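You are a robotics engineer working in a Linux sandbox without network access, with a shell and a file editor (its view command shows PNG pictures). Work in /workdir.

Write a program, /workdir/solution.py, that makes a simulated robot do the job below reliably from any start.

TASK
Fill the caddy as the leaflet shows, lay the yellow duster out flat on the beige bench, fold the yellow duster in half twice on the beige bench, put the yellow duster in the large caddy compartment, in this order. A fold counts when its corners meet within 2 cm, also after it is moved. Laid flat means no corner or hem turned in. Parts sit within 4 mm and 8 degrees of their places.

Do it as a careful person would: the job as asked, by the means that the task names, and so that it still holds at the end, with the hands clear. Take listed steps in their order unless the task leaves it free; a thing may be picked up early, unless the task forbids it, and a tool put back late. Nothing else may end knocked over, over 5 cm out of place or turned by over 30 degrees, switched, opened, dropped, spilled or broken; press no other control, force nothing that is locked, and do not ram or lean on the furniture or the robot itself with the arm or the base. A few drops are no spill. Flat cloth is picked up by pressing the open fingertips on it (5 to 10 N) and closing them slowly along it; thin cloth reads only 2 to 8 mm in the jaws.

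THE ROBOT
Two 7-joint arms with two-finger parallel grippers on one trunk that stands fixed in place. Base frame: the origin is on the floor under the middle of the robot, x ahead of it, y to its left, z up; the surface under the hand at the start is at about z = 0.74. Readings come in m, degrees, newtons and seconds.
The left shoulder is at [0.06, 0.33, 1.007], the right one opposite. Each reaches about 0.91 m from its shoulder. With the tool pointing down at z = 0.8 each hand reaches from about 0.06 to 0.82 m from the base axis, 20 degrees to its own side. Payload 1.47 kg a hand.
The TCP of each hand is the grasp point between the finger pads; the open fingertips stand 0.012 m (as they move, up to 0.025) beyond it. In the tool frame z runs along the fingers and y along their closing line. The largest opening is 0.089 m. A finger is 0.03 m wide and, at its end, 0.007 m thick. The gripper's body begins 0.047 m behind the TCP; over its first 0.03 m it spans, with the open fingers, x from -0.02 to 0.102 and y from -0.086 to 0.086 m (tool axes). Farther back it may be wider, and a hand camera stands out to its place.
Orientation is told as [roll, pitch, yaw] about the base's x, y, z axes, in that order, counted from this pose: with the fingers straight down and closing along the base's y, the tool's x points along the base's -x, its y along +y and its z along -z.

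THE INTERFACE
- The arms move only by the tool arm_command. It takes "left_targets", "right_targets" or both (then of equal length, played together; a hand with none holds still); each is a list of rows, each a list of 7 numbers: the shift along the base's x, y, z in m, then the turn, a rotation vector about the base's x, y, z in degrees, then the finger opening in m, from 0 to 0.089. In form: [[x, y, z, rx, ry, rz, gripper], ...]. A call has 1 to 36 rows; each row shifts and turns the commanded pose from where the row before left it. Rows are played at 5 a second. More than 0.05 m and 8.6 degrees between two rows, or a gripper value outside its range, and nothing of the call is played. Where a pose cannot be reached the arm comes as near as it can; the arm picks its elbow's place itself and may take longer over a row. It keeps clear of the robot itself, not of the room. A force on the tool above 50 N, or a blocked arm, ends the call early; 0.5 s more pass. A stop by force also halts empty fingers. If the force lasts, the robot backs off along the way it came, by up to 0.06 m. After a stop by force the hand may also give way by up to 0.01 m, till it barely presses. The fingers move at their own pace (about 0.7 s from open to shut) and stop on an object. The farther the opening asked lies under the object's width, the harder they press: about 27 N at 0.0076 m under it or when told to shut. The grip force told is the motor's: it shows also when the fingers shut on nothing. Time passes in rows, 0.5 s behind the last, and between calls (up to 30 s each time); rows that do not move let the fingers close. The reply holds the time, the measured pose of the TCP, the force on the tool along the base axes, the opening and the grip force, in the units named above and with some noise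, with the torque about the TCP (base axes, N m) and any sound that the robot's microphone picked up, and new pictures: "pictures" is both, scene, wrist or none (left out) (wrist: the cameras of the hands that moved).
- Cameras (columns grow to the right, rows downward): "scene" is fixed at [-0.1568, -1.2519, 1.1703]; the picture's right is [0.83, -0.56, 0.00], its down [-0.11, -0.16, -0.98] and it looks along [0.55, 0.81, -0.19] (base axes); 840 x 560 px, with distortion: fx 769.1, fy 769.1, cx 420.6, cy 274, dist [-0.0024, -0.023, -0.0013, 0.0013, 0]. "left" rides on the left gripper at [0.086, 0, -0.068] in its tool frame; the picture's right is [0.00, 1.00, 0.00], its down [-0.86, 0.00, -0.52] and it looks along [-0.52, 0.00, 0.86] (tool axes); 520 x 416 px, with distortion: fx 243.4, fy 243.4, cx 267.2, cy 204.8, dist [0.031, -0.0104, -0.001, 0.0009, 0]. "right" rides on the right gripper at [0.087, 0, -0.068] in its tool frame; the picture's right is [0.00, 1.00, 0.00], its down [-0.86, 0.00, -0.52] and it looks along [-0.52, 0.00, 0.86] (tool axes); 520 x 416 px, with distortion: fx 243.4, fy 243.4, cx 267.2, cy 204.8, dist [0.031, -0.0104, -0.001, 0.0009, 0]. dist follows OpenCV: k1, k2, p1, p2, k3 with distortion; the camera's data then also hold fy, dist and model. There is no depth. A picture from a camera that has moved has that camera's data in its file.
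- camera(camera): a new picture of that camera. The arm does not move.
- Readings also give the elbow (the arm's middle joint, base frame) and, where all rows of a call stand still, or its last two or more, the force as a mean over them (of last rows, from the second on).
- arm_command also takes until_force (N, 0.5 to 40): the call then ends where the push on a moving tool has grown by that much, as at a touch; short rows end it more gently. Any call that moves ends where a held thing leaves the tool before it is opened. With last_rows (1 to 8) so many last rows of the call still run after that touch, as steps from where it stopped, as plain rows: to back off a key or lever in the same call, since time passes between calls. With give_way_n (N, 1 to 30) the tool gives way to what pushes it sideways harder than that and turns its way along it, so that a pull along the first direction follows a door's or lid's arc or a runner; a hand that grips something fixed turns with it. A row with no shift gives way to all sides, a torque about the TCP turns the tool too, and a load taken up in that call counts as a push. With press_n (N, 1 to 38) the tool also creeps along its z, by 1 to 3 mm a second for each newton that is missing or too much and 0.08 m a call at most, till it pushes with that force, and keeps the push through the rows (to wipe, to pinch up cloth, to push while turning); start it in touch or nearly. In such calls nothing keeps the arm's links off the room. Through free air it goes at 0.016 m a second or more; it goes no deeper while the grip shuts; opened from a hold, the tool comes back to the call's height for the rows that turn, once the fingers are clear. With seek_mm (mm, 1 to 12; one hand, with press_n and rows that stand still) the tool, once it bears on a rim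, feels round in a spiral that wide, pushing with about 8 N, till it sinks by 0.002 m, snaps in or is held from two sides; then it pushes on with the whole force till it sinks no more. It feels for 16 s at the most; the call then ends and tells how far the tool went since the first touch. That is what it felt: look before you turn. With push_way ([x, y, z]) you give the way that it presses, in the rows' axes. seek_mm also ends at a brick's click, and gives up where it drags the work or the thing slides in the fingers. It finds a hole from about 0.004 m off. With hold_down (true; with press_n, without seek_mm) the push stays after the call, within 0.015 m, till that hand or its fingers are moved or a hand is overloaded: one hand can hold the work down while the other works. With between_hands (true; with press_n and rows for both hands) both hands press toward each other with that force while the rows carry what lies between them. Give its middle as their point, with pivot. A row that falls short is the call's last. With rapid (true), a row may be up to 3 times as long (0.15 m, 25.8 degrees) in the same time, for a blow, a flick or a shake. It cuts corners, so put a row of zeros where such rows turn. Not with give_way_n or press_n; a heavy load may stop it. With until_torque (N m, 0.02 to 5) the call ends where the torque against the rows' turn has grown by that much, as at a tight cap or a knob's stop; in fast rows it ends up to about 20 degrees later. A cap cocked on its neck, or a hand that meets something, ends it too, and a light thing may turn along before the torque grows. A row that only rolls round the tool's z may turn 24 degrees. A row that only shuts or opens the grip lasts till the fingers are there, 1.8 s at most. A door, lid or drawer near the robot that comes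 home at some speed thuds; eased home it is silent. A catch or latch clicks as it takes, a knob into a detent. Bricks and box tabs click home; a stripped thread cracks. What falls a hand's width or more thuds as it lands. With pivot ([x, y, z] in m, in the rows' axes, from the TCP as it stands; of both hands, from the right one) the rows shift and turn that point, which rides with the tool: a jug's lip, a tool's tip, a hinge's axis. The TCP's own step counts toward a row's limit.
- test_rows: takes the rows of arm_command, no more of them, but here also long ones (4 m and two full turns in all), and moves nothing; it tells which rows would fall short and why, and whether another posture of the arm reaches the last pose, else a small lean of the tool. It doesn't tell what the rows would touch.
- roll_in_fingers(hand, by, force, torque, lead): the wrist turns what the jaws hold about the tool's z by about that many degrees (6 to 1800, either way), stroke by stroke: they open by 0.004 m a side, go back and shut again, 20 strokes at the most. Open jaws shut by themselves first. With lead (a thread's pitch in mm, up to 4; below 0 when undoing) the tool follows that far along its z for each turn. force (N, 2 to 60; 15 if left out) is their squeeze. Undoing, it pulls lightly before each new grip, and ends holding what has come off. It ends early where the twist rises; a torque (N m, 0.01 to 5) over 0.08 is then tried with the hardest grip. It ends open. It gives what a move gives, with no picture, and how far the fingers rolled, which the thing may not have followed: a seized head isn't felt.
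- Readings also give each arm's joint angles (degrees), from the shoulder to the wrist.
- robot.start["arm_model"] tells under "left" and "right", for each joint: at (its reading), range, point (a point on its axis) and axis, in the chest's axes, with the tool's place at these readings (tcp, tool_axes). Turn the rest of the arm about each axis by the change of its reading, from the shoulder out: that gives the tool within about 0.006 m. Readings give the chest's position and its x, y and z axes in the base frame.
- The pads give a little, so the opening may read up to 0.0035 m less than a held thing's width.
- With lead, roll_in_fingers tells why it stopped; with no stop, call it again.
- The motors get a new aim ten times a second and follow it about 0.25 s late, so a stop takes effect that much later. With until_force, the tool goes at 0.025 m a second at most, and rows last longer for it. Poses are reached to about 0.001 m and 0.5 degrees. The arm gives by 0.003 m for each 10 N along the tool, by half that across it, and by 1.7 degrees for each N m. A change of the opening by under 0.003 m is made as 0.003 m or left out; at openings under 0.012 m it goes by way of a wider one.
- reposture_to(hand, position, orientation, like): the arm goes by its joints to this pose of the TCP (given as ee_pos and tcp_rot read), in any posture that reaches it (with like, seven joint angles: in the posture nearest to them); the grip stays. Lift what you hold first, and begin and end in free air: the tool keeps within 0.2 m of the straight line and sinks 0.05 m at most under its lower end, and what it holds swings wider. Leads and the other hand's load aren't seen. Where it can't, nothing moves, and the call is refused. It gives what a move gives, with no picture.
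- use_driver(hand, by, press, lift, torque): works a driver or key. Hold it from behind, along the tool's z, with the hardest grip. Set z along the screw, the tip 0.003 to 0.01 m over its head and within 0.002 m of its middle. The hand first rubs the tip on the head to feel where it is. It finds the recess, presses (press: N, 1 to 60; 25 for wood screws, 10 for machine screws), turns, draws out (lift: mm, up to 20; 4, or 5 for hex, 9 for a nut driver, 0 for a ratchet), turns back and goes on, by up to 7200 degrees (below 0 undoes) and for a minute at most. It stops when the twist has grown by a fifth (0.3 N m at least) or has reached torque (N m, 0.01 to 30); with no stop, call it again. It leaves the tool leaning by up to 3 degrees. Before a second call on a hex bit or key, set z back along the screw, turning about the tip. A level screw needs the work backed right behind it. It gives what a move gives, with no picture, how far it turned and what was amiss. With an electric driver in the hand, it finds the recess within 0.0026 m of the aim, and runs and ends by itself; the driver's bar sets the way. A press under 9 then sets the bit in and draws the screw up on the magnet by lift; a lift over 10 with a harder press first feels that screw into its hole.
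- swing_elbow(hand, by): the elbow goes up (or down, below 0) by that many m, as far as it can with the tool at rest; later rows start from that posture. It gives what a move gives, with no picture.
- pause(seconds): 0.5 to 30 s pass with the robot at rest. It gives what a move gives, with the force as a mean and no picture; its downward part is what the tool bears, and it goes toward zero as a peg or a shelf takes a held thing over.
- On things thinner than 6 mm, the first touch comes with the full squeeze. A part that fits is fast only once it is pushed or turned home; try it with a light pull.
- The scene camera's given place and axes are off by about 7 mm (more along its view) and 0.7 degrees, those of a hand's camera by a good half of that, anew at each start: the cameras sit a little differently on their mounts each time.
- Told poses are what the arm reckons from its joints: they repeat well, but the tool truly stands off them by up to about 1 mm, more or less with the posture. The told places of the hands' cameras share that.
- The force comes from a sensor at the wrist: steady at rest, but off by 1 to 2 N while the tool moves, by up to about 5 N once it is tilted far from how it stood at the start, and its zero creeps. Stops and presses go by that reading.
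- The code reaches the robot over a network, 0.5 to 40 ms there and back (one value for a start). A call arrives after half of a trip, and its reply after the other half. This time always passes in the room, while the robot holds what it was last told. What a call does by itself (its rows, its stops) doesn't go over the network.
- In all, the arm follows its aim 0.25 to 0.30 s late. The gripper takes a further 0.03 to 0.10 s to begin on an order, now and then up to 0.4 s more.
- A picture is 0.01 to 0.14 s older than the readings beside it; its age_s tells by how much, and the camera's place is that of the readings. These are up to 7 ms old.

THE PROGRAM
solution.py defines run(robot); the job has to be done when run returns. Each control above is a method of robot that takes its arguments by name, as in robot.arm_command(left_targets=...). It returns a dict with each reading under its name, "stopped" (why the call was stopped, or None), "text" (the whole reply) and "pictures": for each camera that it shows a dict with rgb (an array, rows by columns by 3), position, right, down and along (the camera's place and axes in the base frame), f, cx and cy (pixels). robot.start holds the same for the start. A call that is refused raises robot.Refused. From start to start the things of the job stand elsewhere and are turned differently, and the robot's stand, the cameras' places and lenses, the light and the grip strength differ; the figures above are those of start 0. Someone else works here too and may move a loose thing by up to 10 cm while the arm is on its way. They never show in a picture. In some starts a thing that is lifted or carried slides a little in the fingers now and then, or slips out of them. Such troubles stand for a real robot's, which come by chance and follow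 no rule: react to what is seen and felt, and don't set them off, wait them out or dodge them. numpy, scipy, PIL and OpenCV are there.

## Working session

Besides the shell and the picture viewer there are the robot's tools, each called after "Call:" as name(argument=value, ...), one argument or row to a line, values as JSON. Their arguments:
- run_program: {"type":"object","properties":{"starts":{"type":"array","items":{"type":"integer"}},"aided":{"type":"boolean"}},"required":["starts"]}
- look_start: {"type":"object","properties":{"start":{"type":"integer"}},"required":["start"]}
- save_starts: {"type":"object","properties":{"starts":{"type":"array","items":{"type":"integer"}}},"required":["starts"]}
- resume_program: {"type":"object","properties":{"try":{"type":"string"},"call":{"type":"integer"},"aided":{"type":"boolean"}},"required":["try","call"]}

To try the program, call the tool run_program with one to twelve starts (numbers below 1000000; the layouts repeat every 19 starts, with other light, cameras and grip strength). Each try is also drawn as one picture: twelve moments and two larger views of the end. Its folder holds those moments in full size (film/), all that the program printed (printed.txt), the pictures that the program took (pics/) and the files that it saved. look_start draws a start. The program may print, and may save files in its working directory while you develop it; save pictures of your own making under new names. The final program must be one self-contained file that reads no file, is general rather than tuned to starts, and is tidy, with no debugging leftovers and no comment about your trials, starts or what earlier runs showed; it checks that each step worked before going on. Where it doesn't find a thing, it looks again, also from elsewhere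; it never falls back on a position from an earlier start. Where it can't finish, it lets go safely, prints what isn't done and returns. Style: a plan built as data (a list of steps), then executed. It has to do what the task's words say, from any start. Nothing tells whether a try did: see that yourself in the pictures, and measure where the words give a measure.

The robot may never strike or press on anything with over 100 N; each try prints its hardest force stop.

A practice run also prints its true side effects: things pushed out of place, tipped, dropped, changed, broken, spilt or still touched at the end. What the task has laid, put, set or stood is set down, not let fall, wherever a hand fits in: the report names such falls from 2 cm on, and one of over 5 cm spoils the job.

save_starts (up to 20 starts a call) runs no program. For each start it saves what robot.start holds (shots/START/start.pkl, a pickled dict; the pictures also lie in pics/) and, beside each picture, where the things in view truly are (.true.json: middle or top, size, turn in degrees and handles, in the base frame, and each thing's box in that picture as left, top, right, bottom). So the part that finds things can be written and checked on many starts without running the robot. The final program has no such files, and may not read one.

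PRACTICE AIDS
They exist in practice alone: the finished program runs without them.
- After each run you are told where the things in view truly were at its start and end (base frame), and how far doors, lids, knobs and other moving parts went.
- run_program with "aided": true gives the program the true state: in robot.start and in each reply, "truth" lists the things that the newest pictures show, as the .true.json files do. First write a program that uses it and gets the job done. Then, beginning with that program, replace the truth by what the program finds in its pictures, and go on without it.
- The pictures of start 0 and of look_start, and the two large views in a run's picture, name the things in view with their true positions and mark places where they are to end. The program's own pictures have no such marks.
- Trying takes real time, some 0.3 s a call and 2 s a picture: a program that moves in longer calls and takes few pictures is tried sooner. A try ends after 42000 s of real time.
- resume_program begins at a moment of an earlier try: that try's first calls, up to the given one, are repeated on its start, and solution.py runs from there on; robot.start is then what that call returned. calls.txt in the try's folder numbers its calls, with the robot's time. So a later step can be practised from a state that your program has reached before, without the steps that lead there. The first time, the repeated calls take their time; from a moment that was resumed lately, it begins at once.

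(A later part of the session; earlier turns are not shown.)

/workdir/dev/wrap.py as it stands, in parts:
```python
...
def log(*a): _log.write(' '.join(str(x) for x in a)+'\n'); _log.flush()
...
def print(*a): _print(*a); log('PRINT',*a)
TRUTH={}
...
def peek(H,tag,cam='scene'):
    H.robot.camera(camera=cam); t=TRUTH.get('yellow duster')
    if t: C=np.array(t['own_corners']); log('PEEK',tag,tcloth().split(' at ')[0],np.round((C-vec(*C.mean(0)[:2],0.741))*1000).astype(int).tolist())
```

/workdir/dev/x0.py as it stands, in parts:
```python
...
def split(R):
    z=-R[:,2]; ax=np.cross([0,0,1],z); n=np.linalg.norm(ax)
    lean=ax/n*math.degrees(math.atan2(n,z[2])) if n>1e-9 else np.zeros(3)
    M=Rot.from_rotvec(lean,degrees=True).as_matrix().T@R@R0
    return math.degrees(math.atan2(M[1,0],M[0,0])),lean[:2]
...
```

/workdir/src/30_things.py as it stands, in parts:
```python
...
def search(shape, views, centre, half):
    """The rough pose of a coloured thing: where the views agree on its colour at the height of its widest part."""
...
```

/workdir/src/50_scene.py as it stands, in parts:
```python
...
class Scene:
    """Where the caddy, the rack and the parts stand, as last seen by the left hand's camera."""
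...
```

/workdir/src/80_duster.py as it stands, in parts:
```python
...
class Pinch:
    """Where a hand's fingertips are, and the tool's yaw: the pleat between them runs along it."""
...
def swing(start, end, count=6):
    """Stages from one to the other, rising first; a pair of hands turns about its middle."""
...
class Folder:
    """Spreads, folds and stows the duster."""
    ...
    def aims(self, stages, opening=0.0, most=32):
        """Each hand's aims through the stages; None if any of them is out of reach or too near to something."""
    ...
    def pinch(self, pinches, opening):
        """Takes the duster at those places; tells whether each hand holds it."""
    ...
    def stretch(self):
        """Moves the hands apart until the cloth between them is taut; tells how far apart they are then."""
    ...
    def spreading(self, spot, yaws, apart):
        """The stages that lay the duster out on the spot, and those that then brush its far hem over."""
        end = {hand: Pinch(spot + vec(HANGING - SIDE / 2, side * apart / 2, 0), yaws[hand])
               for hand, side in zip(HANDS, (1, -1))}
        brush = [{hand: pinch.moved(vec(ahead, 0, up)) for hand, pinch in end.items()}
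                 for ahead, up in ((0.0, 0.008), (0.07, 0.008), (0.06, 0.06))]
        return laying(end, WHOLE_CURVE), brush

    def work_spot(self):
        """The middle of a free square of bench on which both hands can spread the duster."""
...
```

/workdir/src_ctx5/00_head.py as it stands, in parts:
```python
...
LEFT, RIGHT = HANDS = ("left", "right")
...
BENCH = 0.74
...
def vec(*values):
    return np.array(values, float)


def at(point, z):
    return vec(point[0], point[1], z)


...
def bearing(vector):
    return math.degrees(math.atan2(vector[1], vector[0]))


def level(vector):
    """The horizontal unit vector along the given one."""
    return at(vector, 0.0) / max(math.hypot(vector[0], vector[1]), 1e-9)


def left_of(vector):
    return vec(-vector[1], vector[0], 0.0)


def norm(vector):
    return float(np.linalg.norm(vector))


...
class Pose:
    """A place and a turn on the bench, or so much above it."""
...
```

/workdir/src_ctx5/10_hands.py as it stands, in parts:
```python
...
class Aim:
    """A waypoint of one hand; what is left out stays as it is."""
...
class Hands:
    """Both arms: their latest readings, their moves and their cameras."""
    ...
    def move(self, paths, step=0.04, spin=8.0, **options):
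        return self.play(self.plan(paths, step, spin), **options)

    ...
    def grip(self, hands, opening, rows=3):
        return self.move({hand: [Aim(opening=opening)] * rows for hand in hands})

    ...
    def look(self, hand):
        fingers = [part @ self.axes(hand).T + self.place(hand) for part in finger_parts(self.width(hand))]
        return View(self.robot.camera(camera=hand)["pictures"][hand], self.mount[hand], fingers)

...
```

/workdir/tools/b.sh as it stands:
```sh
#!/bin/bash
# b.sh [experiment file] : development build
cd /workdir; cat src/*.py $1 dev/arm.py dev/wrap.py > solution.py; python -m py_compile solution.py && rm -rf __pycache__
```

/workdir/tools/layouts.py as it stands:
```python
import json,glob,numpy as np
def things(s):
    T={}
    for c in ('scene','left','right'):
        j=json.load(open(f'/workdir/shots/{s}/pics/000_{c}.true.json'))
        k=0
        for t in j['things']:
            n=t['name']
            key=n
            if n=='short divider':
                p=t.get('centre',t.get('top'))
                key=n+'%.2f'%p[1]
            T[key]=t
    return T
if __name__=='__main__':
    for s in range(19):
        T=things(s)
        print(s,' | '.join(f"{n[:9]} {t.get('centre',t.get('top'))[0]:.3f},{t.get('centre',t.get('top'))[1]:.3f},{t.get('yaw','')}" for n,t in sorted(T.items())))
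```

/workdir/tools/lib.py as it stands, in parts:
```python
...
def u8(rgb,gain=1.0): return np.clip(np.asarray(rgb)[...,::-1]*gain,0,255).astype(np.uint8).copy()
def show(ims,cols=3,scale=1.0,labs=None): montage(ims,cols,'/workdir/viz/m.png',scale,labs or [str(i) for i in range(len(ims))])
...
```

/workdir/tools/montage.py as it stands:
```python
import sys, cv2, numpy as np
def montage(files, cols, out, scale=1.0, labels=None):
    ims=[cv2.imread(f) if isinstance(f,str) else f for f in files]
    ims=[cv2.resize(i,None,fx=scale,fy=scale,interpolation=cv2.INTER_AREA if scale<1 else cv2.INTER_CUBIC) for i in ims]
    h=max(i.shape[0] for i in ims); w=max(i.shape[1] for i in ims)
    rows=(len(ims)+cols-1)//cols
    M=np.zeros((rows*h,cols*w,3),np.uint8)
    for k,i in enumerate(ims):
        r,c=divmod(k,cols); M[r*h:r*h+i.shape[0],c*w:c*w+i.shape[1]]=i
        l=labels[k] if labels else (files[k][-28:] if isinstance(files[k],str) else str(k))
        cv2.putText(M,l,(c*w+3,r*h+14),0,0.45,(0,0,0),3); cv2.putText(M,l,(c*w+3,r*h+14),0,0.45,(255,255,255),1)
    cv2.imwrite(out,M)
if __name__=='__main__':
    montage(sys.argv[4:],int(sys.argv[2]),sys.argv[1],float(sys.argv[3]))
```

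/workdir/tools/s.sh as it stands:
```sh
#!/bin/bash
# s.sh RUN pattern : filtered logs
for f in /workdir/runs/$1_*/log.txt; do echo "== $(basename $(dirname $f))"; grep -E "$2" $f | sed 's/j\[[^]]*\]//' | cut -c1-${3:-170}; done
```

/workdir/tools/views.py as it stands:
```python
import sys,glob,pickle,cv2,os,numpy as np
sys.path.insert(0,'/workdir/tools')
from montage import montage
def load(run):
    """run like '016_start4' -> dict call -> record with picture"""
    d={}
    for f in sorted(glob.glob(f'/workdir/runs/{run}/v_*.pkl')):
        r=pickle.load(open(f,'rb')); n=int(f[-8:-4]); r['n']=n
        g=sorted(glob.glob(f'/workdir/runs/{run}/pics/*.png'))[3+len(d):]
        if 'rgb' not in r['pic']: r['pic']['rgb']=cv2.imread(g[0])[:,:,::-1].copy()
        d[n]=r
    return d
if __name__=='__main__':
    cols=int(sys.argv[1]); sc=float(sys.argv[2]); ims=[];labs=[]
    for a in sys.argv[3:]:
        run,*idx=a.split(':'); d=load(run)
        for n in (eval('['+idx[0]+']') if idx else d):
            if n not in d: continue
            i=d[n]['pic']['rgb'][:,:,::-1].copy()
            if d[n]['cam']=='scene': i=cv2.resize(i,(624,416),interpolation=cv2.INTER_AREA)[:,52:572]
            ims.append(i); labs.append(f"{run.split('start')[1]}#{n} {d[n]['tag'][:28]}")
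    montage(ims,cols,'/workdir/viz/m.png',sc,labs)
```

```bash
cd /workdir; tools/s.sh 046 '^[A-Z]|reach|stopp|left the|Error' 150 | grep -vE '^(MOUNT|SPOT|STRETCH)'
```

```text
== 046_start0
SEE 0.318 True 0.0342 [266. 227. 149. 124.] [17.  9.  7.  3.] open 0.33 top 0.788 gaps [97, 228, 173, 57, 198, 150] at [ 0.618 -0.132] z [1, 0, 0, 4]
PAIR 0.07 0.15 0.141 52 (0, 0) c3:3 c2:26
PINCH [0.0122, 0.0037] [array([ 2. , -2.8, -0.3]), array([ 2.1,  0.1, -1.9])]
  #45 72s/78 stretch<open_out<spread l:[ 0.3168 -0.0749 1.0558] [ -0.5 -0.2 -90.4] F[ 0.5 -0.2 0.1] T[0.04 0.08 0. ] w0.0  r:[ 0.3162 -0.2422 1.0573] 
SEE 0.564 True 0.0524 [434. 214. 352. 116.] [5. 9. 8. 2.] open 0.57 top 0.774 gaps [180, 299, 262, 185, 419, 190] at [ 0.53  -0.255] z [4, 1, 9, 0]
PAIR 0.0 0.58 0.185 -171 (180, 0) c3:31 c0:3
PINCH [0.0024, 0.0] [array([ 1.8, -2.5, -2. ]), array([ 1.9,  1.2, -1.7])]
  #72 126s/151 rise<see<spread l:[ 0.3781 -0.2152 0.8743] [  0.1  0. -147.9] F[ 0.3 -0.4 -0.1] T[ 0.06 0.05 -0.01] w0.0394  left hand out of reach, ap
SEE 0.545 True 0.0434 [238. 149. 410. 302.] [1. 3. 8. 2.] open 0.54 top 0.764 gaps [176, 298, 264, 176, 416, 180] at [ 0.526 -0.255] z [-6, 1, 2, 0]
PAIR 0.0 0.73 0.15 135 (0, 0) c0:12 c1:2
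PINCH [0.0017, 0.0024] [array([ 1.5, -1.8, -1.8]), array([ 2.8, -0.1, -2.8])]
  #95 176s/224 stretch<open_out<spread l:[ 0.3176 -0.0234 1.0568] [ -0.1  0.6 -90.1] F[ 0.1 -0.6 0. ] T[0.09 0.02 0.01] w0.0003  r:[ 0.3162 -0.2946 1.
SEE 0.476 True 0.0549 [361. 155. 249. 199.] [2. 4. 5. 2.] open 0.5 top 0.772 gaps [278, 293, 104, 129, 47, 389] at [ 0.491 -0.29 ] z [1, 7, 16, -24]
PAIR 0.25 0.17 0.186 80 (0, 0) c0:89 c2:91
PINCH [0.0037, 0.0027] [array([ 1.9, -3.2, -1. ]), array([ 1.7,  0.4, -1.8])]
  #122 229s/309 stretch<open_out<spread l:[ 0.3169 -0.0574 1.0559] [ -0.9 -0.7 -90.1] F[ 0.2 -2.5 -0.4] T[0.01 0.03 0. ] w0.0031  r:[ 0.3167 -0.2599 1
SEE 0.523 True 0.0273 [137. 240. 291. 225.] [ 1. 12.  9.  1.] open 0.52 top 0.774 gaps [241, 146, 54, 127, 172, 182] at [ 0.658 -0.181] z [8, 0, 0, 1]
PAIR 0.17 0.31 0.19 119 (0, 0) c1:19 c2:76
PINCH [0.0041, 0.0031] [array([ 2.8, -3.3, -2. ]), array([ 1.9,  2.4, -2.4])]
  #149 288s/424 stretch<open_out<spread l:[ 0.3157 -0.0553 1.0545] [ -0.8  0.4 -90. ] F[ 0.6 -1.5 -0.1] T[0.1 0.08 0.01] w0.002  r:[ 0.3167 -0.2631 1.
SEE 0.914 True 0.0167 [302. 232. 304. 317.] [1. 6. 4. 1.] open 0.88 top 0.765 gaps [276, 149, 286, 303, 329, 373] at [ 0.595 -0.163] z [0, 19, 4, 0]
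PAIR 0.69 0.63 0.266 87 (0, 0) c0:2 c3:1
PINCH [0.0024, 0.0024] [array([ 2.5, -2.1, -2.3]), array([ 2.5, -0.3, -3. ])]
  #176 343s/502 stretch<open_out<spread l:[ 0.3164 -0.0228 1.0579] [ -0.7  0.3 -90. ] F[ 0.5 -2.8 -0.7] T[ 0.02 0.05 -0.02] w0.0024  r:[ 0.3162 -0.295
SEE 1.021 True 0.0164 [305. 303. 300. 302.] [2. 3. 5. 3.] open 1.0 top 0.755 gaps [282, 277, 304, 299, 431, 388] at [ 0.596 -0.169] z [11, 0, 0, 6]
PAIR 0.12 0.72 0.267 86 (0, 0) c1:29 c2:1
PINCH [0.0024, 0.0024] [array([ 2.1, -2.5, -2.5]), array([ 3.3,  0.4, -3. ])]
  #203 398s/582 stretch<open_out<spread l:[ 0.315 -0.0235 1.0581] [ -0.6 -0.3 -90.2] F[ 0.6 -5. -0.5] T[ 0.  0.11 -0.06] w0.0024  r:[ 0.3152 -0.2928 1
SEE 1.02 True 0.0122 [304. 301. 299. 306.] [2. 5. 9. 2.] open 0.99 top 0.765 gaps [290, 282, 302, 304, 435, 397] at [ 0.586 -0.146] z [0, 24, 11, 0]
PAIR 0.8 0.7 0.268 87 (0, 0) c0:2 c3:1
PINCH [0.0024, 0.0024] [array([ 1.5, -1.7, -2. ]), array([ 2.4,  0.7, -2.8])]
  #230 452s/664 stretch<open_out<spread l:[ 0.3166 -0.0239 1.0572] [ -0.5  0.2 -90.3] F[ 0.5 -3.3 -0.5] T[0.07 0.05 0.01] w0.0024  r:[ 0.3164 -0.296  
SEE 1.026 True 0.0129 [307. 304. 298. 303.] [2. 4. 2. 2.] open 1.0 top 0.754 gaps [284, 283, 303, 303, 435, 393] at [ 0.584 -0.168] z [0, 0, 0, 8]
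PAIR 0.19 0.64 0.268 87 (0, 0) c1:21 c2:0
PINCH [0.0027, 0.0024] [array([ 2.6, -2.2, -2.3]), array([ 2.4,  0.5, -3. ])]
  #257 505s/742 stretch<open_out<spread l:[ 0.3153 -0.0231 1.057 ] [ -0.4 -0.5 -90.2] F[ 0.8 -4.1 -0.6] T[ 0.05 0.11 -0.01] w0.0024  r:[ 0.3169 -0.296
SEE 0.901 True 0.0071 [266. 308. 261. 305.] [2. 6. 6. 2.] open 0.89 top 0.768 gaps [242, 278, 252, 304, 402, 359] at [ 0.596 -0.127] z [0, 3, 7, 0]
PAIR 0.72 0.77 0.267 73 (0, 0) c0:4 c3:1
PINCH [0.0024, 0.0024] [array([ 2.4, -1.3, -2.1]), array([ 2.8,  0.4, -2.9])]
  #284 560s/836 stretch<open_out<spread l:[ 0.3155 -0.0244 1.0574] [ -0.4  0.1 -90.4] F[ 0.9 -3.3 -0.1] T[ 0.09 0.13 -0.01] w0.0024  r:[ 0.3163 -0.295
PRINT TROUBLE the duster does not lie flat
== 046_start3
SEE 0.348 True 0.0274 [151. 224. 187. 174.] [ 8.  7.  2. 11.] open 0.37 top 0.793 gaps [104, 225, 136, 124, 180, 221] at [0.49 0.11] z [0, 0, 0, 0]
PAIR 0.69 0.16 0.153 65 (0, 0) c3:1 c2:56
PINCH [0.0027, 0.0036] [array([ 2.2, -0.8, -1.6]), array([2. , 2.5, 0.5])]
  #45 69s/69 stretch<open_out<spread l:[0.2477 0.0935 1.058 ] [ -0.5 -0.3 -89.8] F[ 0. -1.9 -0.4] T[0.05 0.  0. ] w0.0027  r:[ 0.2481 -0.0954 1.057 ] 
SEE 0.778 True 0.0286 [307. 292. 313. 171.] [5. 2. 4. 2.] open 0.77 top 0.767 gaps [190, 264, 293, 306, 386, 351] at [ 0.497 -0.005] z [0, 0, 0, 6]
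PAIR 0.48 0.79 0.269 0 (0, 180) c3:1 c0:1
PINCH [0.0107, 0.0023] [array([ 1. , -2.9, -1.3]), array([ 2.1,  1.7, -2. ])]
  #72 121s/143 stretch<open_out<spread l:[0.2488 0.1373 1.056 ] [ -0.2 -0.6 -89.6] F[-0.7 -3.3 -0.4] T[-0.02 -0.1 -0.04] w0.0023  r:[ 0.2477 -0.1358 1
SEE 1.033 True 0.0046 [304. 302. 304. 307.] [2. 1. 4. 1.] open 1.0 top 0.751 gaps [305, 304, 301, 298, 430, 423] at [0.521 0.01 ] z [0, 0, 0, 10]
PEEK flat open 1.0 top 0.751 gaps [305, 304, 301, 298, 430, 423] [[143, -160, 0], [-161, -140, 0], [-141, 163, 0], [159, 137, 10]]
HALVE 0 0 (0, 0) {'left': (0.527,0.142,-93), 'right': (0.512,-0.124,87)} {'left': (0.525,0.133,-90), 'right': (0.525,-0.133,90)}
PINCH [0.0044, 0.0032] [array([ 1.3, -1. , -0.2]), array([ 1.5,  0.7, -0.6])]
SEE 0.51 True 0.0046 [149. 309. 149. 303.] [1. 7. 6. 2.] open 0.5 top 0.756 gaps [5, 300, 5, 302, 305, 297] at [0.387 0.002] z [0, 2, 2, 0]
PEEK halved open 0.5 top 0.756 gaps [5, 300, 5, 302, 305, 297] [[-1, -153, 0], [-2, -148, 2], [0, 152, 2], [4, 149, 0]]
SIDE (458.4,-152.2,90.13) 0.3059 -0.1781
SLIDE left (458.1,0.7,90.13) (408.2,20.0,0.00) -179.87399008347845
SEE 0.509 True 0.0037 [307. 147. 303. 150.] [6. 8. 2. 4.] open 0.52 top 0.756 gaps [5, 301, 4, 303, 305, 299] at [0.406 0.092] z [-3, 0, 2, 0]
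SIDE (254.0,16.4,1.42) 0.3053 0.0263
PEEK edge open 0.52 top 0.756 gaps [5, 301, 4, 303, 305, 299] [[-153, -3, -3], [-149, -1, 0], [152, 3, 2], [150, 0, 0]]
TAKE left 0.0027 23.9
LAID 0.0027
SEE 0.26 True 0.0036 [152. 151. 152. 155.] [2. 6. 3. 4.] open 0.27 top 0.757 gaps [5, 4, 5, 9, 9, 4] at [0.554 0.095] z [6, 3, 2, 0]
QUARTER (152.8,-2.8,-0.05) 0.1517 0.3053
PEEK quartered open 0.27 top 0.757 gaps [5, 4, 5, 9, 9, 4] [[-4, 2, 6], [0, 0, 3], [4, 1, 2], [1, -3, 0]]
SIDE (558.6,21.0,-178.62) 0.1517 -0.2782
SLIDE left (482.7,19.2,-178.62) (331.2,20.0,0.00) -88.62427109642944
SEE 0.264 True 0.0042 [153. 153. 154. 153.] [4. 4. 2. 4.] open 0.27 top 0.755 gaps [6, 4, 4, 10, 10, 4] at [ 0.26  -0.056] z [6, 3, 1, 0]
SIDE (253.0,18.3,1.11) 0.1539 0.0274
PEEK edge open 0.27 top 0.755 gaps [6, 4, 4, 10, 10, 4] [[5, -2, 6], [0, 0, 3], [-4, 0, 1], [-1, 3, 0]]
TAKE left 0.0044 23.7
STOW [10, 10, 10, 10, 10, 10, 10, 10, 10]
CADDY True (561.4,488.6,1.30) (561.0,490.0,1.00) 0.0044
PEEK stowed open 0.27 top 0.762 gaps [8, 5, 5, 14, 13, 7] [[7, -3, 10], [0, -1, 7], [-5, 0, 6], [-4, 4, 4]]
INSIDE [-13.  -5. 748.]
== 046_start5
SEE 0.384 True 0.0265 [129. 240. 189. 218.] [5. 5. 2. 7.] open 0.4 top 0.792 gaps [105, 248, 190, 113, 235, 203] at [0.668 0.01 ] z [0, 0, 0, 0]
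PAIR 0.61 0.26 0.16 52 (0, 0) c3:2 c2:13
PINCH [0.002, 0.0031] [array([ 2. , -1.2, -2.3]), array([ 2. ,  0.9, -1. ])]
  #45 68s/74 stretch<open_out<spread l:[0.3683 0.0844 1.0562] [ -0.4 -0.5 -90.1] F[-0.1 -1.9 -0.1] T[ 0.  -0.03 -0.03] w0.0017  r:[ 0.3679 -0.1255 1.0
SEE 0.892 True 0.0099 [262. 302. 268. 302.] [1. 6. 1. 1.] open 0.88 top 0.771 gaps [302, 223, 253, 230, 347, 367] at [ 0.64  -0.029] z [0, 2, 12, 6]
PAIR 0.82 0.79 0.266 90 (0, 0) c0:1 c1:2
PINCH [0.0025, 0.0025] [array([ 2.6, -0.7, -2.2]), array([ 2.3,  1. , -1.9])]
  #72 120s/147 stretch<open_out<spread l:[0.3676 0.1161 1.057 ] [ -0.3  0.1 -90.2] F[-0.1 -2. -0.2] T[ 0.01 -0.04 -0.01] w0.0025  r:[ 0.3677 -0.1563 1
SEE 1.024 True 0.0056 [302. 302. 304. 303.] [1. 4. 1. 1.] open 1.0 top 0.752 gaps [298, 296, 298, 302, 424, 420] at [ 0.632 -0.021] z [0, 11, 0, 0]
PEEK flat open 1.0 top 0.752 gaps [298, 296, 298, 302, 424, 420] [[150, 152, 0], [150, -146, 11], [-146, -152, 0], [-152, 146, 0]]
HALVE 0 0 (0, 0) {'left': (0.629,0.110,-89), 'right': (0.633,-0.155,91)} {'left': (0.675,0.112,-90), 'right': (0.675,-0.152,90)}
PINCH [0.0031, 0.0025] [array([ 1.8, -0.7, -0.8]), array([ 2.1,  0.8, -0.6])]
SEE 0.516 True 0.0047 [150. 309. 153. 299.] [2. 7. 3. 1.] open 0.5 top 0.755 gaps [296, 2, 295, 2, 296, 295] at [ 0.538 -0.018] z [0, 2, 3, 2]
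PEEK halved open 0.5 top 0.755 gaps [296, 2, 295, 2, 296, 295] [[1, 148, 0], [1, -148, 2], [-1, -148, 3], [0, 147, 2]]
SIDE (609.1,-171.5,89.49) 0.3042 -0.1786
SLIDE left (610.5,-19.4,89.49) (557.6,-20.0,0.00) 179.49027568963612
SEE 0.515 True 0.0044 [308. 153. 303. 148.] [7. 2. 2. 5.] open 0.51 top 0.755 gaps [298, 2, 297, 2, 298, 297] at [0.558 0.052] z [0, 1, 3, 2]
SIDE (405.9,-22.3,0.59) 0.3054 0.0246
PEEK edge open 0.51 top 0.755 gaps [298, 2, 297, 2, 298, 297] [[149, 3, 0], [-149, -5, 1], [-149, -4, 3], [148, 4, 2]]
TAKE left 0.0028 27.6
LAID 0.0028
SEE 0.262 True 0.004 [151. 152. 154. 155.] [3. 2. 3. 3.] open 0.26 top 0.761 gaps [21, 15, 10, 3, 12, 19] at [0.704 0.052] z [0, 20, 11, 3]
QUARTER (152.4,-0.4,-0.21) 0.1522 0.3054
PEEK quartered open 0.26 top 0.761 gaps [21, 15, 10, 3, 12, 19] [[0, 2, 0], [-6, -3, 20], [5, -1, 11], [0, 3, 3]]
SIDE (710.4,-20.2,-179.62) 0.1522 -0.28
SLIDE left (634.4,-20.7,-179.62) (481.6,-20.0,0.00) -89.61849650517502
SEE 0.264 True 0.0056 [156. 152. 153. 152.] [5. 5. 2. 3.] open 0.27 top 0.762 gaps [23, 15, 10, 3, 12, 20] at [ 0.415 -0.094] z [0, 21, 11, 3]
SIDE (405.5,-21.9,1.21) 0.1545 0.025
PEEK edge open 0.27 top 0.762 gaps [23, 15, 10, 3, 12, 20] [[-1, -1, 0], [6, 4, 21], [-5, 0, 11], [0, -2, 3]]
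TAKE left 0.0053 27.8
STOW [10, 10, 10, 10, 10, 10, 10, 10, 10]
CADDY True (708.6,439.3,0.58) (708.0,440.0,1.00) 0.0045
PEEK stowed open 0.27 top 0.767 gaps [24, 17, 8, 4, 10, 23] [[-2, -1, 4], [8, 3, 26], [-4, 0, 14], [-3, -3, 7]]
INSIDE [-11.  -3. 748.]
== 046_start6
SEE 0.39 True 0.0262 [155. 243. 206. 169.] [13.  8.  2. 14.] open 0.41 top 0.794 gaps [107, 212, 147, 136, 165, 239] at [ 0.49  -0.068] z [2, 0, 0, 0]
PAIR 0.62 0.12 0.167 70 (0, 0) c3:2 c2:58
PINCH [0.0025, 0.0032] [array([ 1.5, -1.6, -2.3]), array([ 2.2,  1. , -1.3])]
  #45 69s/70 stretch<open_out<spread l:[ 0.2477 -0.1205 1.0585] [ -0.6 -0.4 -90.1] F[ 0.1 -0.9 -0.2] T[-0.03 0.02 -0.03] w0.0025  r:[ 0.2471 -0.3184 1
SEE 0.872 True 0.0055 [298. 247. 306. 269.] [3. 3. 2. 1.] open 0.85 top 0.758 gaps [232, 298, 187, 306, 359, 374] at [ 0.526 -0.216] z [0, 3, 2, 5]
PAIR 0.82 0.59 0.229 99 (0, 0) c0:2 c1:34
PINCH [0.0025, 0.0032] [array([ 1.2, -2.2, -2.2]), array([ 3. ,  0.1, -1.5])]
  #72 123s/150 stretch<open_out<spread l:[ 0.2482 -0.1025 1.0571] [ -0.1  0.4 -90.2] F[ 0.7 -3.4 -0.3] T[0.02 0.09 0.03] w0.0025  r:[ 0.247 -0.3364 1.
SEE 0.861 True 0.0058 [301. 257. 305. 251.] [5. 3. 1. 2.] open 0.84 top 0.759 gaps [222, 297, 189, 305, 349, 379] at [ 0.552 -0.207] z [0, 0, 0, 0]
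PAIR 0.76 0.69 0.268 -179 (180, 0) c0:1 c3:2
PINCH [0.0025, 0.0025] [array([ 1.6, -2.3, -2.3]), array([ 1.4, -0.2, -1.9])]
  #99 177s/234 stretch<open_out<spread l:[ 0.2482 -0.0827 1.0571] [-0.8 -0.3 89.7] F[ 0.5 -3.1 -0.2] T[-0.02 0.08 0.03] w0.0025  r:[ 0.2486 -0.3551 1.
SEE 1.027 True 0.0071 [301. 304. 303. 304.] [1. 2. 3. 2.] open 1.0 top 0.746 gaps [302, 304, 303, 299, 431, 424] at [ 0.507 -0.22 ] z [0, 0, 2, 0]
PEEK flat open 1.0 top 0.746 gaps [302, 304, 303, 299, 431, 424] [[153, -150, 0], [-149, -151, 0], [-153, 153, 2], [150, 149, 0]]
HALVE 0 0.04 (0, 0) {'left': (0.506,-0.084,-89), 'right': (0.510,-0.350,91)} {'left': (0.515,-0.087,-90), 'right': (0.515,-0.353,90)}
PINCH [0.0032, 0.0032] [array([ 2.1, -1.8, -1.1]), array([ 1.3,  0.1, -0.6])]
SEE 0.522 True 0.0031 [151. 310. 152. 304.] [1. 4. 3. 3.] open 0.52 top 0.751 gaps [4, 305, 10, 298, 306, 297] at [ 0.376 -0.224] z [0, 3, 5, 2]
PEEK halved open 0.52 top 0.751 gaps [4, 305, 10, 298, 306, 297] [[3, -151, 0], [0, -150, 3], [-4, 155, 5], [1, 147, 2]]
SIDE (450.9,-374.0,90.40) 0.3073 -0.2204
SLIDE left (449.8,-220.3,90.40) (359.1,-80.0,0.00) -179.5992825375358
SEE 0.521 True 0.003 [308. 152. 306. 150.] [8. 3. 3. 5.] open 0.52 top 0.752 gaps [3, 305, 9, 298, 306, 297] at [ 0.355 -0.006] z [-1, 1, 4, 2]
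SIDE (204.8,-80.4,0.31) 0.3072 0.0256
PEEK edge open 0.52 top 0.752 gaps [3, 305, 9, 298, 306, 297] [[-151, -2, -1], [-150, -1, 1], [155, 3, 4], [147, -1, 2]]
TAKE left 0.0027 28.4
LAID 0.0027
SEE 0.262 True 0.0038 [152. 154. 153. 153.] [4. 2. 2. 7.] open 0.27 top 0.758 gaps [6, 5, 9, 9, 7, 10] at [ 0.506 -0.006] z [7, 3, 2, 0]
QUARTER (153.7,-2.3,0.36) 0.1521 0.3072
PEEK quartered open 0.27 top 0.758 gaps [6, 5, 9, 9, 7, 10] [[0, -2, 7], [4, -2, 3], [2, 3, 2], [-6, -1, 0]]
SIDE (510.6,-80.1,-179.33) 0.1521 -0.2802
SLIDE left (434.6,-81.0,-179.33) (281.5,20.0,0.00) -89.32836426322984
SEE 0.245 True 0.0145 [158. 143. 148. 140.] [3. 3. 4. 9.] open 0.25 top 0.773 gaps [7, 6, 9, 8, 7, 11] at [ 0.212 -0.055] z [6, 3, 2, 0]
SIDE (205.5,12.0,1.92) 0.1532 0.0249
PEEK edge open 0.25 top 0.773 gaps [7, 6, 9, 8, 7, 11] [[1, 1, 6], [-5, 1, 3], [-2, -4, 2], [6, 0, 0]]
TAKE left 0.0045 27.6
STOW [10, 10, 10, 10, 10, 10, 10, 10, 10]
  #225 406s/576 stow l:[0.3174 0.1854 0.9701] [-10.1 -0.3 91.8] F[ 0.4 -0.4 -0.2] T[0.05 0.01 0. ] w0.0045  the left forearm leant on something, up to
PEEK stowed open 0.22 top 0.824 gaps [14, 18, 16, 34, 32, 21] [[19, 2, 39], [6, 0, 45], [-10, -8, 49], [-14, 7, 46]]
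INSIDE [-216. -157.  770.]
```

```bash
cd /workdir && grep -E "^  #225" runs/046_start6/log.txt | cut -c150-500; grep -E "^  #72 " runs/046_start0/log.txt | cut -c150-400; cat tools/cloth.py; python tools/cloth.py 4 046_start0:2,3,4,5,6,7,8,9
```

```text
t forearm leant on something, up to 26 N stops so far: 1 stopped in row 19 (left hand): the arm was blocked (forearm on something outside); the commanded pose is now the measured one
2] left hand out of reach, approached as far as the arm can: row 3 (row 3: the arm would meet the other arm; short by 0.015 m and 0.0 degrees)
exec(open('/workdir/tools/lib.py').read())
import re
def draw(sh,views,truth=None,half=0.21,step=0.0015):
    g=grid(sh.centre,(half,half),step,0.741)[::-1,::-1]
    v=views[0]; im=u8(v.sample(v.rgb,v.project(g)))
    P=lambda p:(int(round((g[0,0,1]-p[1])/step)),int(round((g[0,0,0]-p[0])/step)))
    for p,r in zip(sh.outline+sh.outward*0.004,sh.raised): cv2.circle(im,P(p),0,(255,0,0) if r<0.003 else (0,255,0) if r<0.006 else (0,0,255),-1)
    for s in sh.spots():
        if s.merit>0.15: cv2.circle(im,P(s.point),3,(0,0,0),1); cv2.putText(im,f"{s.merit:.2f}",P(s.point),0,0.4,(0,0,0),1)
    for c in truth if truth is not None else []: cv2.drawMarker(im,P(c),(255,0,255),cv2.MARKER_CROSS,9)
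    return im
def mount_of(run):
    m=re.search(r'MOUNT \[(.*)\]',open(f'/workdir/runs/{run}/log.txt').read())
    if m: return np.array(m.group(1).replace(',',' ').split(),float)
    d=[r for r in load(run).values() if 'survey' in r['tag'] or 'look_around' in r['tag']]; m=np.zeros(6)
    vs=[mk(r,m) for r in d]; c=[t for r in d for t in r['truth'] if t['name']=='caddy'][0]
    fit_outline(CADDY,vs,tp(c),14,(0.004,0.4)); return m
def sheets(run):
    """groups of successive left views taken by see()"""
    d=load(run); m=mount_of(run); groups=[]; last=-9
    for n,r in d.items():
        if 'see' in r['tag'].split('<'):
            if n-last>4: groups.append([])
            groups[-1].append(r); last=n
    for g in groups:
        t=[t for r in g for t in r['truth'] or [] if t['name']=='yellow duster']; t=t[-1] if t else None
        vs=[mk(r,m) for r in g]
        c=t['centre'] if t else Sheet(vs[:1],vs[0].eye).centre
        yield g[0]['n'],Sheet(vs,c),vs,t
if __name__=='__main__':
    ims=[];labs=[]
    for run in sys.argv[2:]:
        run,*idx=run.split(':')
        for k,(n,sh,vs,t) in enumerate(sheets(run)):
            if idx and k not in eval('['+idx[0]+']'): continue
            ims.append(draw(sh,vs,t and t['own_corners'])); labs.append(f"{run.split('start')[1]} #{n} {sh.area/0.09:.2f}")
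    show(ims,int(sys.argv[1]),1.0,labs)
```

View /workdir/viz/m.png

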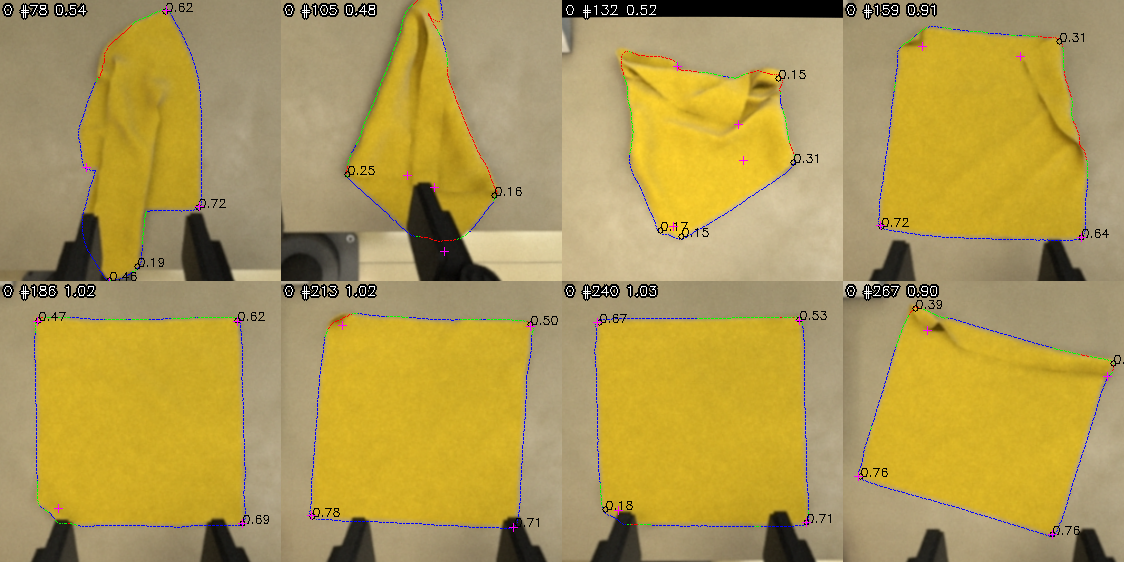

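```bash
cd /workdir && python - <<'E'
import glob,re
for f in sorted(glob.glob('runs/02[456]_*/log.txt')):
    out=[];pair=''
    for l in open(f):
        if l.startswith('PAIR'): pair=' '.join(l.split()[-2:])
        if l.startswith('PINCH'): pair+=' w'+','.join(str(int(float(x)*1e4)) for x in re.search(r'\[(.*?)\]',l).group(1).split(','))
        if l.startswith('SEE') and 'open' in l:
            o=float(re.search(r'open ([\d.]+)',l).group(1)); z=re.search(r' z (\[.*\])',l); g=re.search(r'gaps \[(.*?)\]',l).group(1).split(', ')[:4]
            if o>0.93: out.append(f"   {pair} -> {o} {'/'.join(g)} z{z.group(1) if z else ''}")
            pair=''
    if out: print(f.split('/')[1]); print('\n'.join(out[:9]))
E
```

```text
024_start11
   c0:3 c1:1 w40,40 -> 0.99 295/306/299/299 z[0, 3, 0, 0]
   c1:3 c0:5 w40,20 -> 0.94 289/302/302/268 z[0, 3, 0, 0]
   c2:1 c1:4 w28,32 -> 1.0 294/299/303/300 z[0, 14, 6, 0]
024_start15
   c0:1 c1:2 w27,35 -> 1.0 304/297/300/302 z[0, 12, 0, 0]
   c1:3 c2:1 w43,23 -> 0.98 281/279/302/297 z[0, 25, 3, 0]
024_start3
   c0:2 c1:1 w27,23 -> 0.95 302/258/298/266 z[2, 14, 0, 0]
024_start5
   c0:1 c1:3 w28,36 -> 0.99 302/287/283/301 z[0, 15, 8, 0]
025_start19
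   c0:1 c1:2 w16,23 -> 0.97 293/303/300/290 z[5, 6, 7, 0]
   c3:1 c2:5 w23,27 -> 1.0 304/306/303/302 z[0, 0, 0, 2]
   c0:3 c1:0 w23,23 -> 1.0 306/304/303/302 z[0, 4, 4, 0]
   c3:1 c2:3 w23,35 -> 1.0 307/303/300/305 z[0, 0, 0, 1]
   c0:4 c1:1 w57,27 -> 1.0 307/304/303/305 z[0, 5, 3, 0]
025_start5
   c0:2 c1:3 w36,56 -> 0.99 300/292/296/303 z[0, 17, 0, 0]
   c3:3 c2:2 w25,25 -> 1.0 304/299/300/304 z[0, 1, 13, 6]
   c0:1 c1:3 w25,25 -> 1.0 300/294/302/306 z[0, 20, 0, 0]
   c3:2 c2:2 w36,28 -> 1.0 305/302/300/305 z[0, 0, 9, 7]
   c0:2 c1:4 w25,28 -> 1.0 298/293/305/306 z[0, 21, 0, 0]
026_start1
   c3:1 c2:0 w28,36 -> 1.0 303/303/301/304 z[0, 4, 0, 7]
026_start11
   c3:36 c2:17 w28,23 -> 0.98 301/291/280/298 z[10, 1, 25, 0]
   c0:1 c1:2 w20,23 -> 0.96 295/303/297/272 z[11, 9, 0, 0]
   c3:1 c2:5 w23,28 -> 1.0 298/304/300/301 z[0, 0, 13, 4]
026_start13
   c3:2 c2:40 w22,22 -> 0.95 243/234/288/302 z[0, 0, 9, 8]
   c3:2 c0:0 w30,22 -> 1.0 304/299/298/301 z[0, 0, 0, 9]
026_start15
   c3:1 c0:0 w23,23 -> 1.0 306/300/298/301 z[0, 0, 0, 12]
026_start3
   c1:2 c2:5 w27,27 -> 0.99 298/300/288/287 z[0, 11, 0, 0]
   c1:1 c0:2 w23,23 -> 1.0 305/304/295/295 z[0, 9, 4, 13]
   c1:2 c2:1 w23,23 -> 1.0 307/299/291/289 z[0, 0, 0, 0]
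   c1:3 c0:0 w27,23 -> 1.0 301/304/297/291 z[0, 13, 1, 12]
   c1:2 c2:1 w21,23 -> 0.95 274/294/291/288 z[6, 4, 1, 0]
   c1:3 c0:2 w27,23 -> 1.0 300/300/299/290 z[0, 17, 0, 13]
   c2:1 c3:9 w27,23 -> 0.94 300/303/290/267 z[0, 0, 0, 0]
026_start5
   c3:2 c2:13 w25,31 -> 1.0 303/297/296/304 z[6, 3, 10, 4]
```

```bash
cd /workdir && cat > dev/f.py <<'E'
def tsheet():
    return np.array(TRUTH['yellow duster']['own_corners'])
def tscene(robot,caddy,rack):
    H=Hands(robot); S=Scene(H); F=Folder(H,S); S.caddy=caddy; S.rack=rack; H.wall=rack.y+0.28
    return H,S,F
E
cat > dev/r.py <<'E'
def run(robot):
    H,S,F=tscene(robot,Pose(0.52,0.41,0),Pose(0.3615,0.41,0)); F.unmoved=lambda h:True
    spot=F.work_spot(); peek(H,'start')
    for d,inw,op in ((0.045,0.016,0.04),(0.045,0.009,0.034),(0.045,0.016,0.04)):
        C=tsheet(); near=C[np.argsort(C[:,0])[:2]]; l,r=near[np.argsort(-near[:,1])]; u=level(l-r); n=-left_of(u)
        P={LEFT:Pinch(at(l-u*d+n*inw,BENCH),bearing(-u)),RIGHT:Pinch(at(r+u*d+n*inw,BENCH),bearing(u))}
        yaws={LEFT:-90,RIGHT:90}; apart=norm(P[LEFT].point-P[RIGHT].point)
        F.pinch(P,op); H.look(LEFT); H.look(RIGHT)
        H.move(F.aims(swing(P,F.spreading(spot,yaws,apart)[0][0]))); apart=F.stretch(); H.look(LEFT)
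        lay,brush=F.spreading(spot,yaws,apart)
        for p in lay[-1].values(): p.point[2]+=0.007
        H.move(F.aims(lay),step=0.02); H.look(LEFT); H.look(RIGHT)
        H.grip(HANDS,0.03); H.move({h:[Aim(H.aim[h].place+vec(0.01,0,0.06))] for h in HANDS},step=0.012); H.look(LEFT); peek(H,'free')
E
tools/b.sh "dev/f.py dev/r.py"
```

```text
(no output)
```

Call:
resume_program(
  try="026_start1",
  call=63,
  aided=true,
)

```text
start 1: the program ran to its end; ended at 112 s after 1 calls; force stops 0; side effects: none; picture: runs/047_start1/film.png
truly, at the start (base frame, m): caddy middle [0.52, 0.41, 0.765], turned -90.0 degrees; long divider middle [0.344, 0.41, 0.765], turned -90.0 degrees; short divider middle [0.379, 0.476, 0.765], turned -90.0 degrees; short divider middle [0.379, 0.344, 0.765], turned -90.0 degrees; glass spray bottle middle [0.267, 0.348, 0.816], turned -33.0 degrees; cream cleaner bottle middle [0.355, 0.6, 0.811], turned -24.0 degrees; pink sponge middle [0.293, 0.475, 0.77], turned -78.0 degrees; yellow duster middle [0.482, -0.068, 0.754], its own corners [[0.515, 0.018, 0.741], [0.594, -0.031, 0.745], [0.425, -0.22, 0.741], [0.361, 0.004, 0.741]], 40% lying open; beige bench top [0.53, -0.28, 0.74], turned -90.0 degrees; large caddy compartment top [0.52, 0.464, 0.743], turned -90.0 degrees; leaflet middle [0.734, 0.41, 0.873], turned -90.0 degrees
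truly, at the end (base frame, m): caddy middle [0.52, 0.41, 0.765], turned -90.0 degrees; long divider middle [0.344, 0.41, 0.765], turned -90.0 degrees; short divider middle [0.379, 0.476, 0.765], turned -90.0 degrees; short divider middle [0.379, 0.344, 0.765], turned -90.0 degrees; glass spray bottle middle [0.267, 0.348, 0.816], turned -33.0 degrees; cream cleaner bottle middle [0.355, 0.6, 0.811], turned -24.0 degrees; pink sponge middle [0.293, 0.475, 0.77], turned -78.0 degrees; yellow duster middle [0.508, -0.098, 0.741], its own corners [[0.356, 0.056, 0.741], [0.359, -0.247, 0.745], [0.662, -0.254, 0.741], [0.66, 0.047, 0.748]], 100% lying open; beige bench top [0.53, -0.28, 0.74], turned -90.0 degrees; large caddy compartment top [0.52, 0.464, 0.743], turned -90.0 degrees
CRASH AttributeError("'function' object has no attribute 'items'")
```

```bash
cd /workdir && tools/s.sh 047 '^[A-Z]|reach|Error' 170 && python - <<'E'
exec(open('tools/lib.py').read())
rs=[r for r in load('047_start1').values() if r['cam']!='scene']
show([u8(r['pic']['rgb'][70:340,127:407],1.1) for r in rs],6,0.75)
E
```

```text
== 047_start1
Traceback (most recent call last):
AttributeError: 'function' object has no attribute 'items'
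PRINT CRASH AttributeError("'function' object has no attribute 'items'")Traceback (most recent call last):
  File "<stdin>", line 3, in <module>
  File "<string>", line 9, in show
  File "/workdir/tools/montage.py", line 5, in montage
    h=max(i.shape[0] for i in ims); w=max(i.shape[1] for i in ims)
ValueError: max() iterable argument is empty
```

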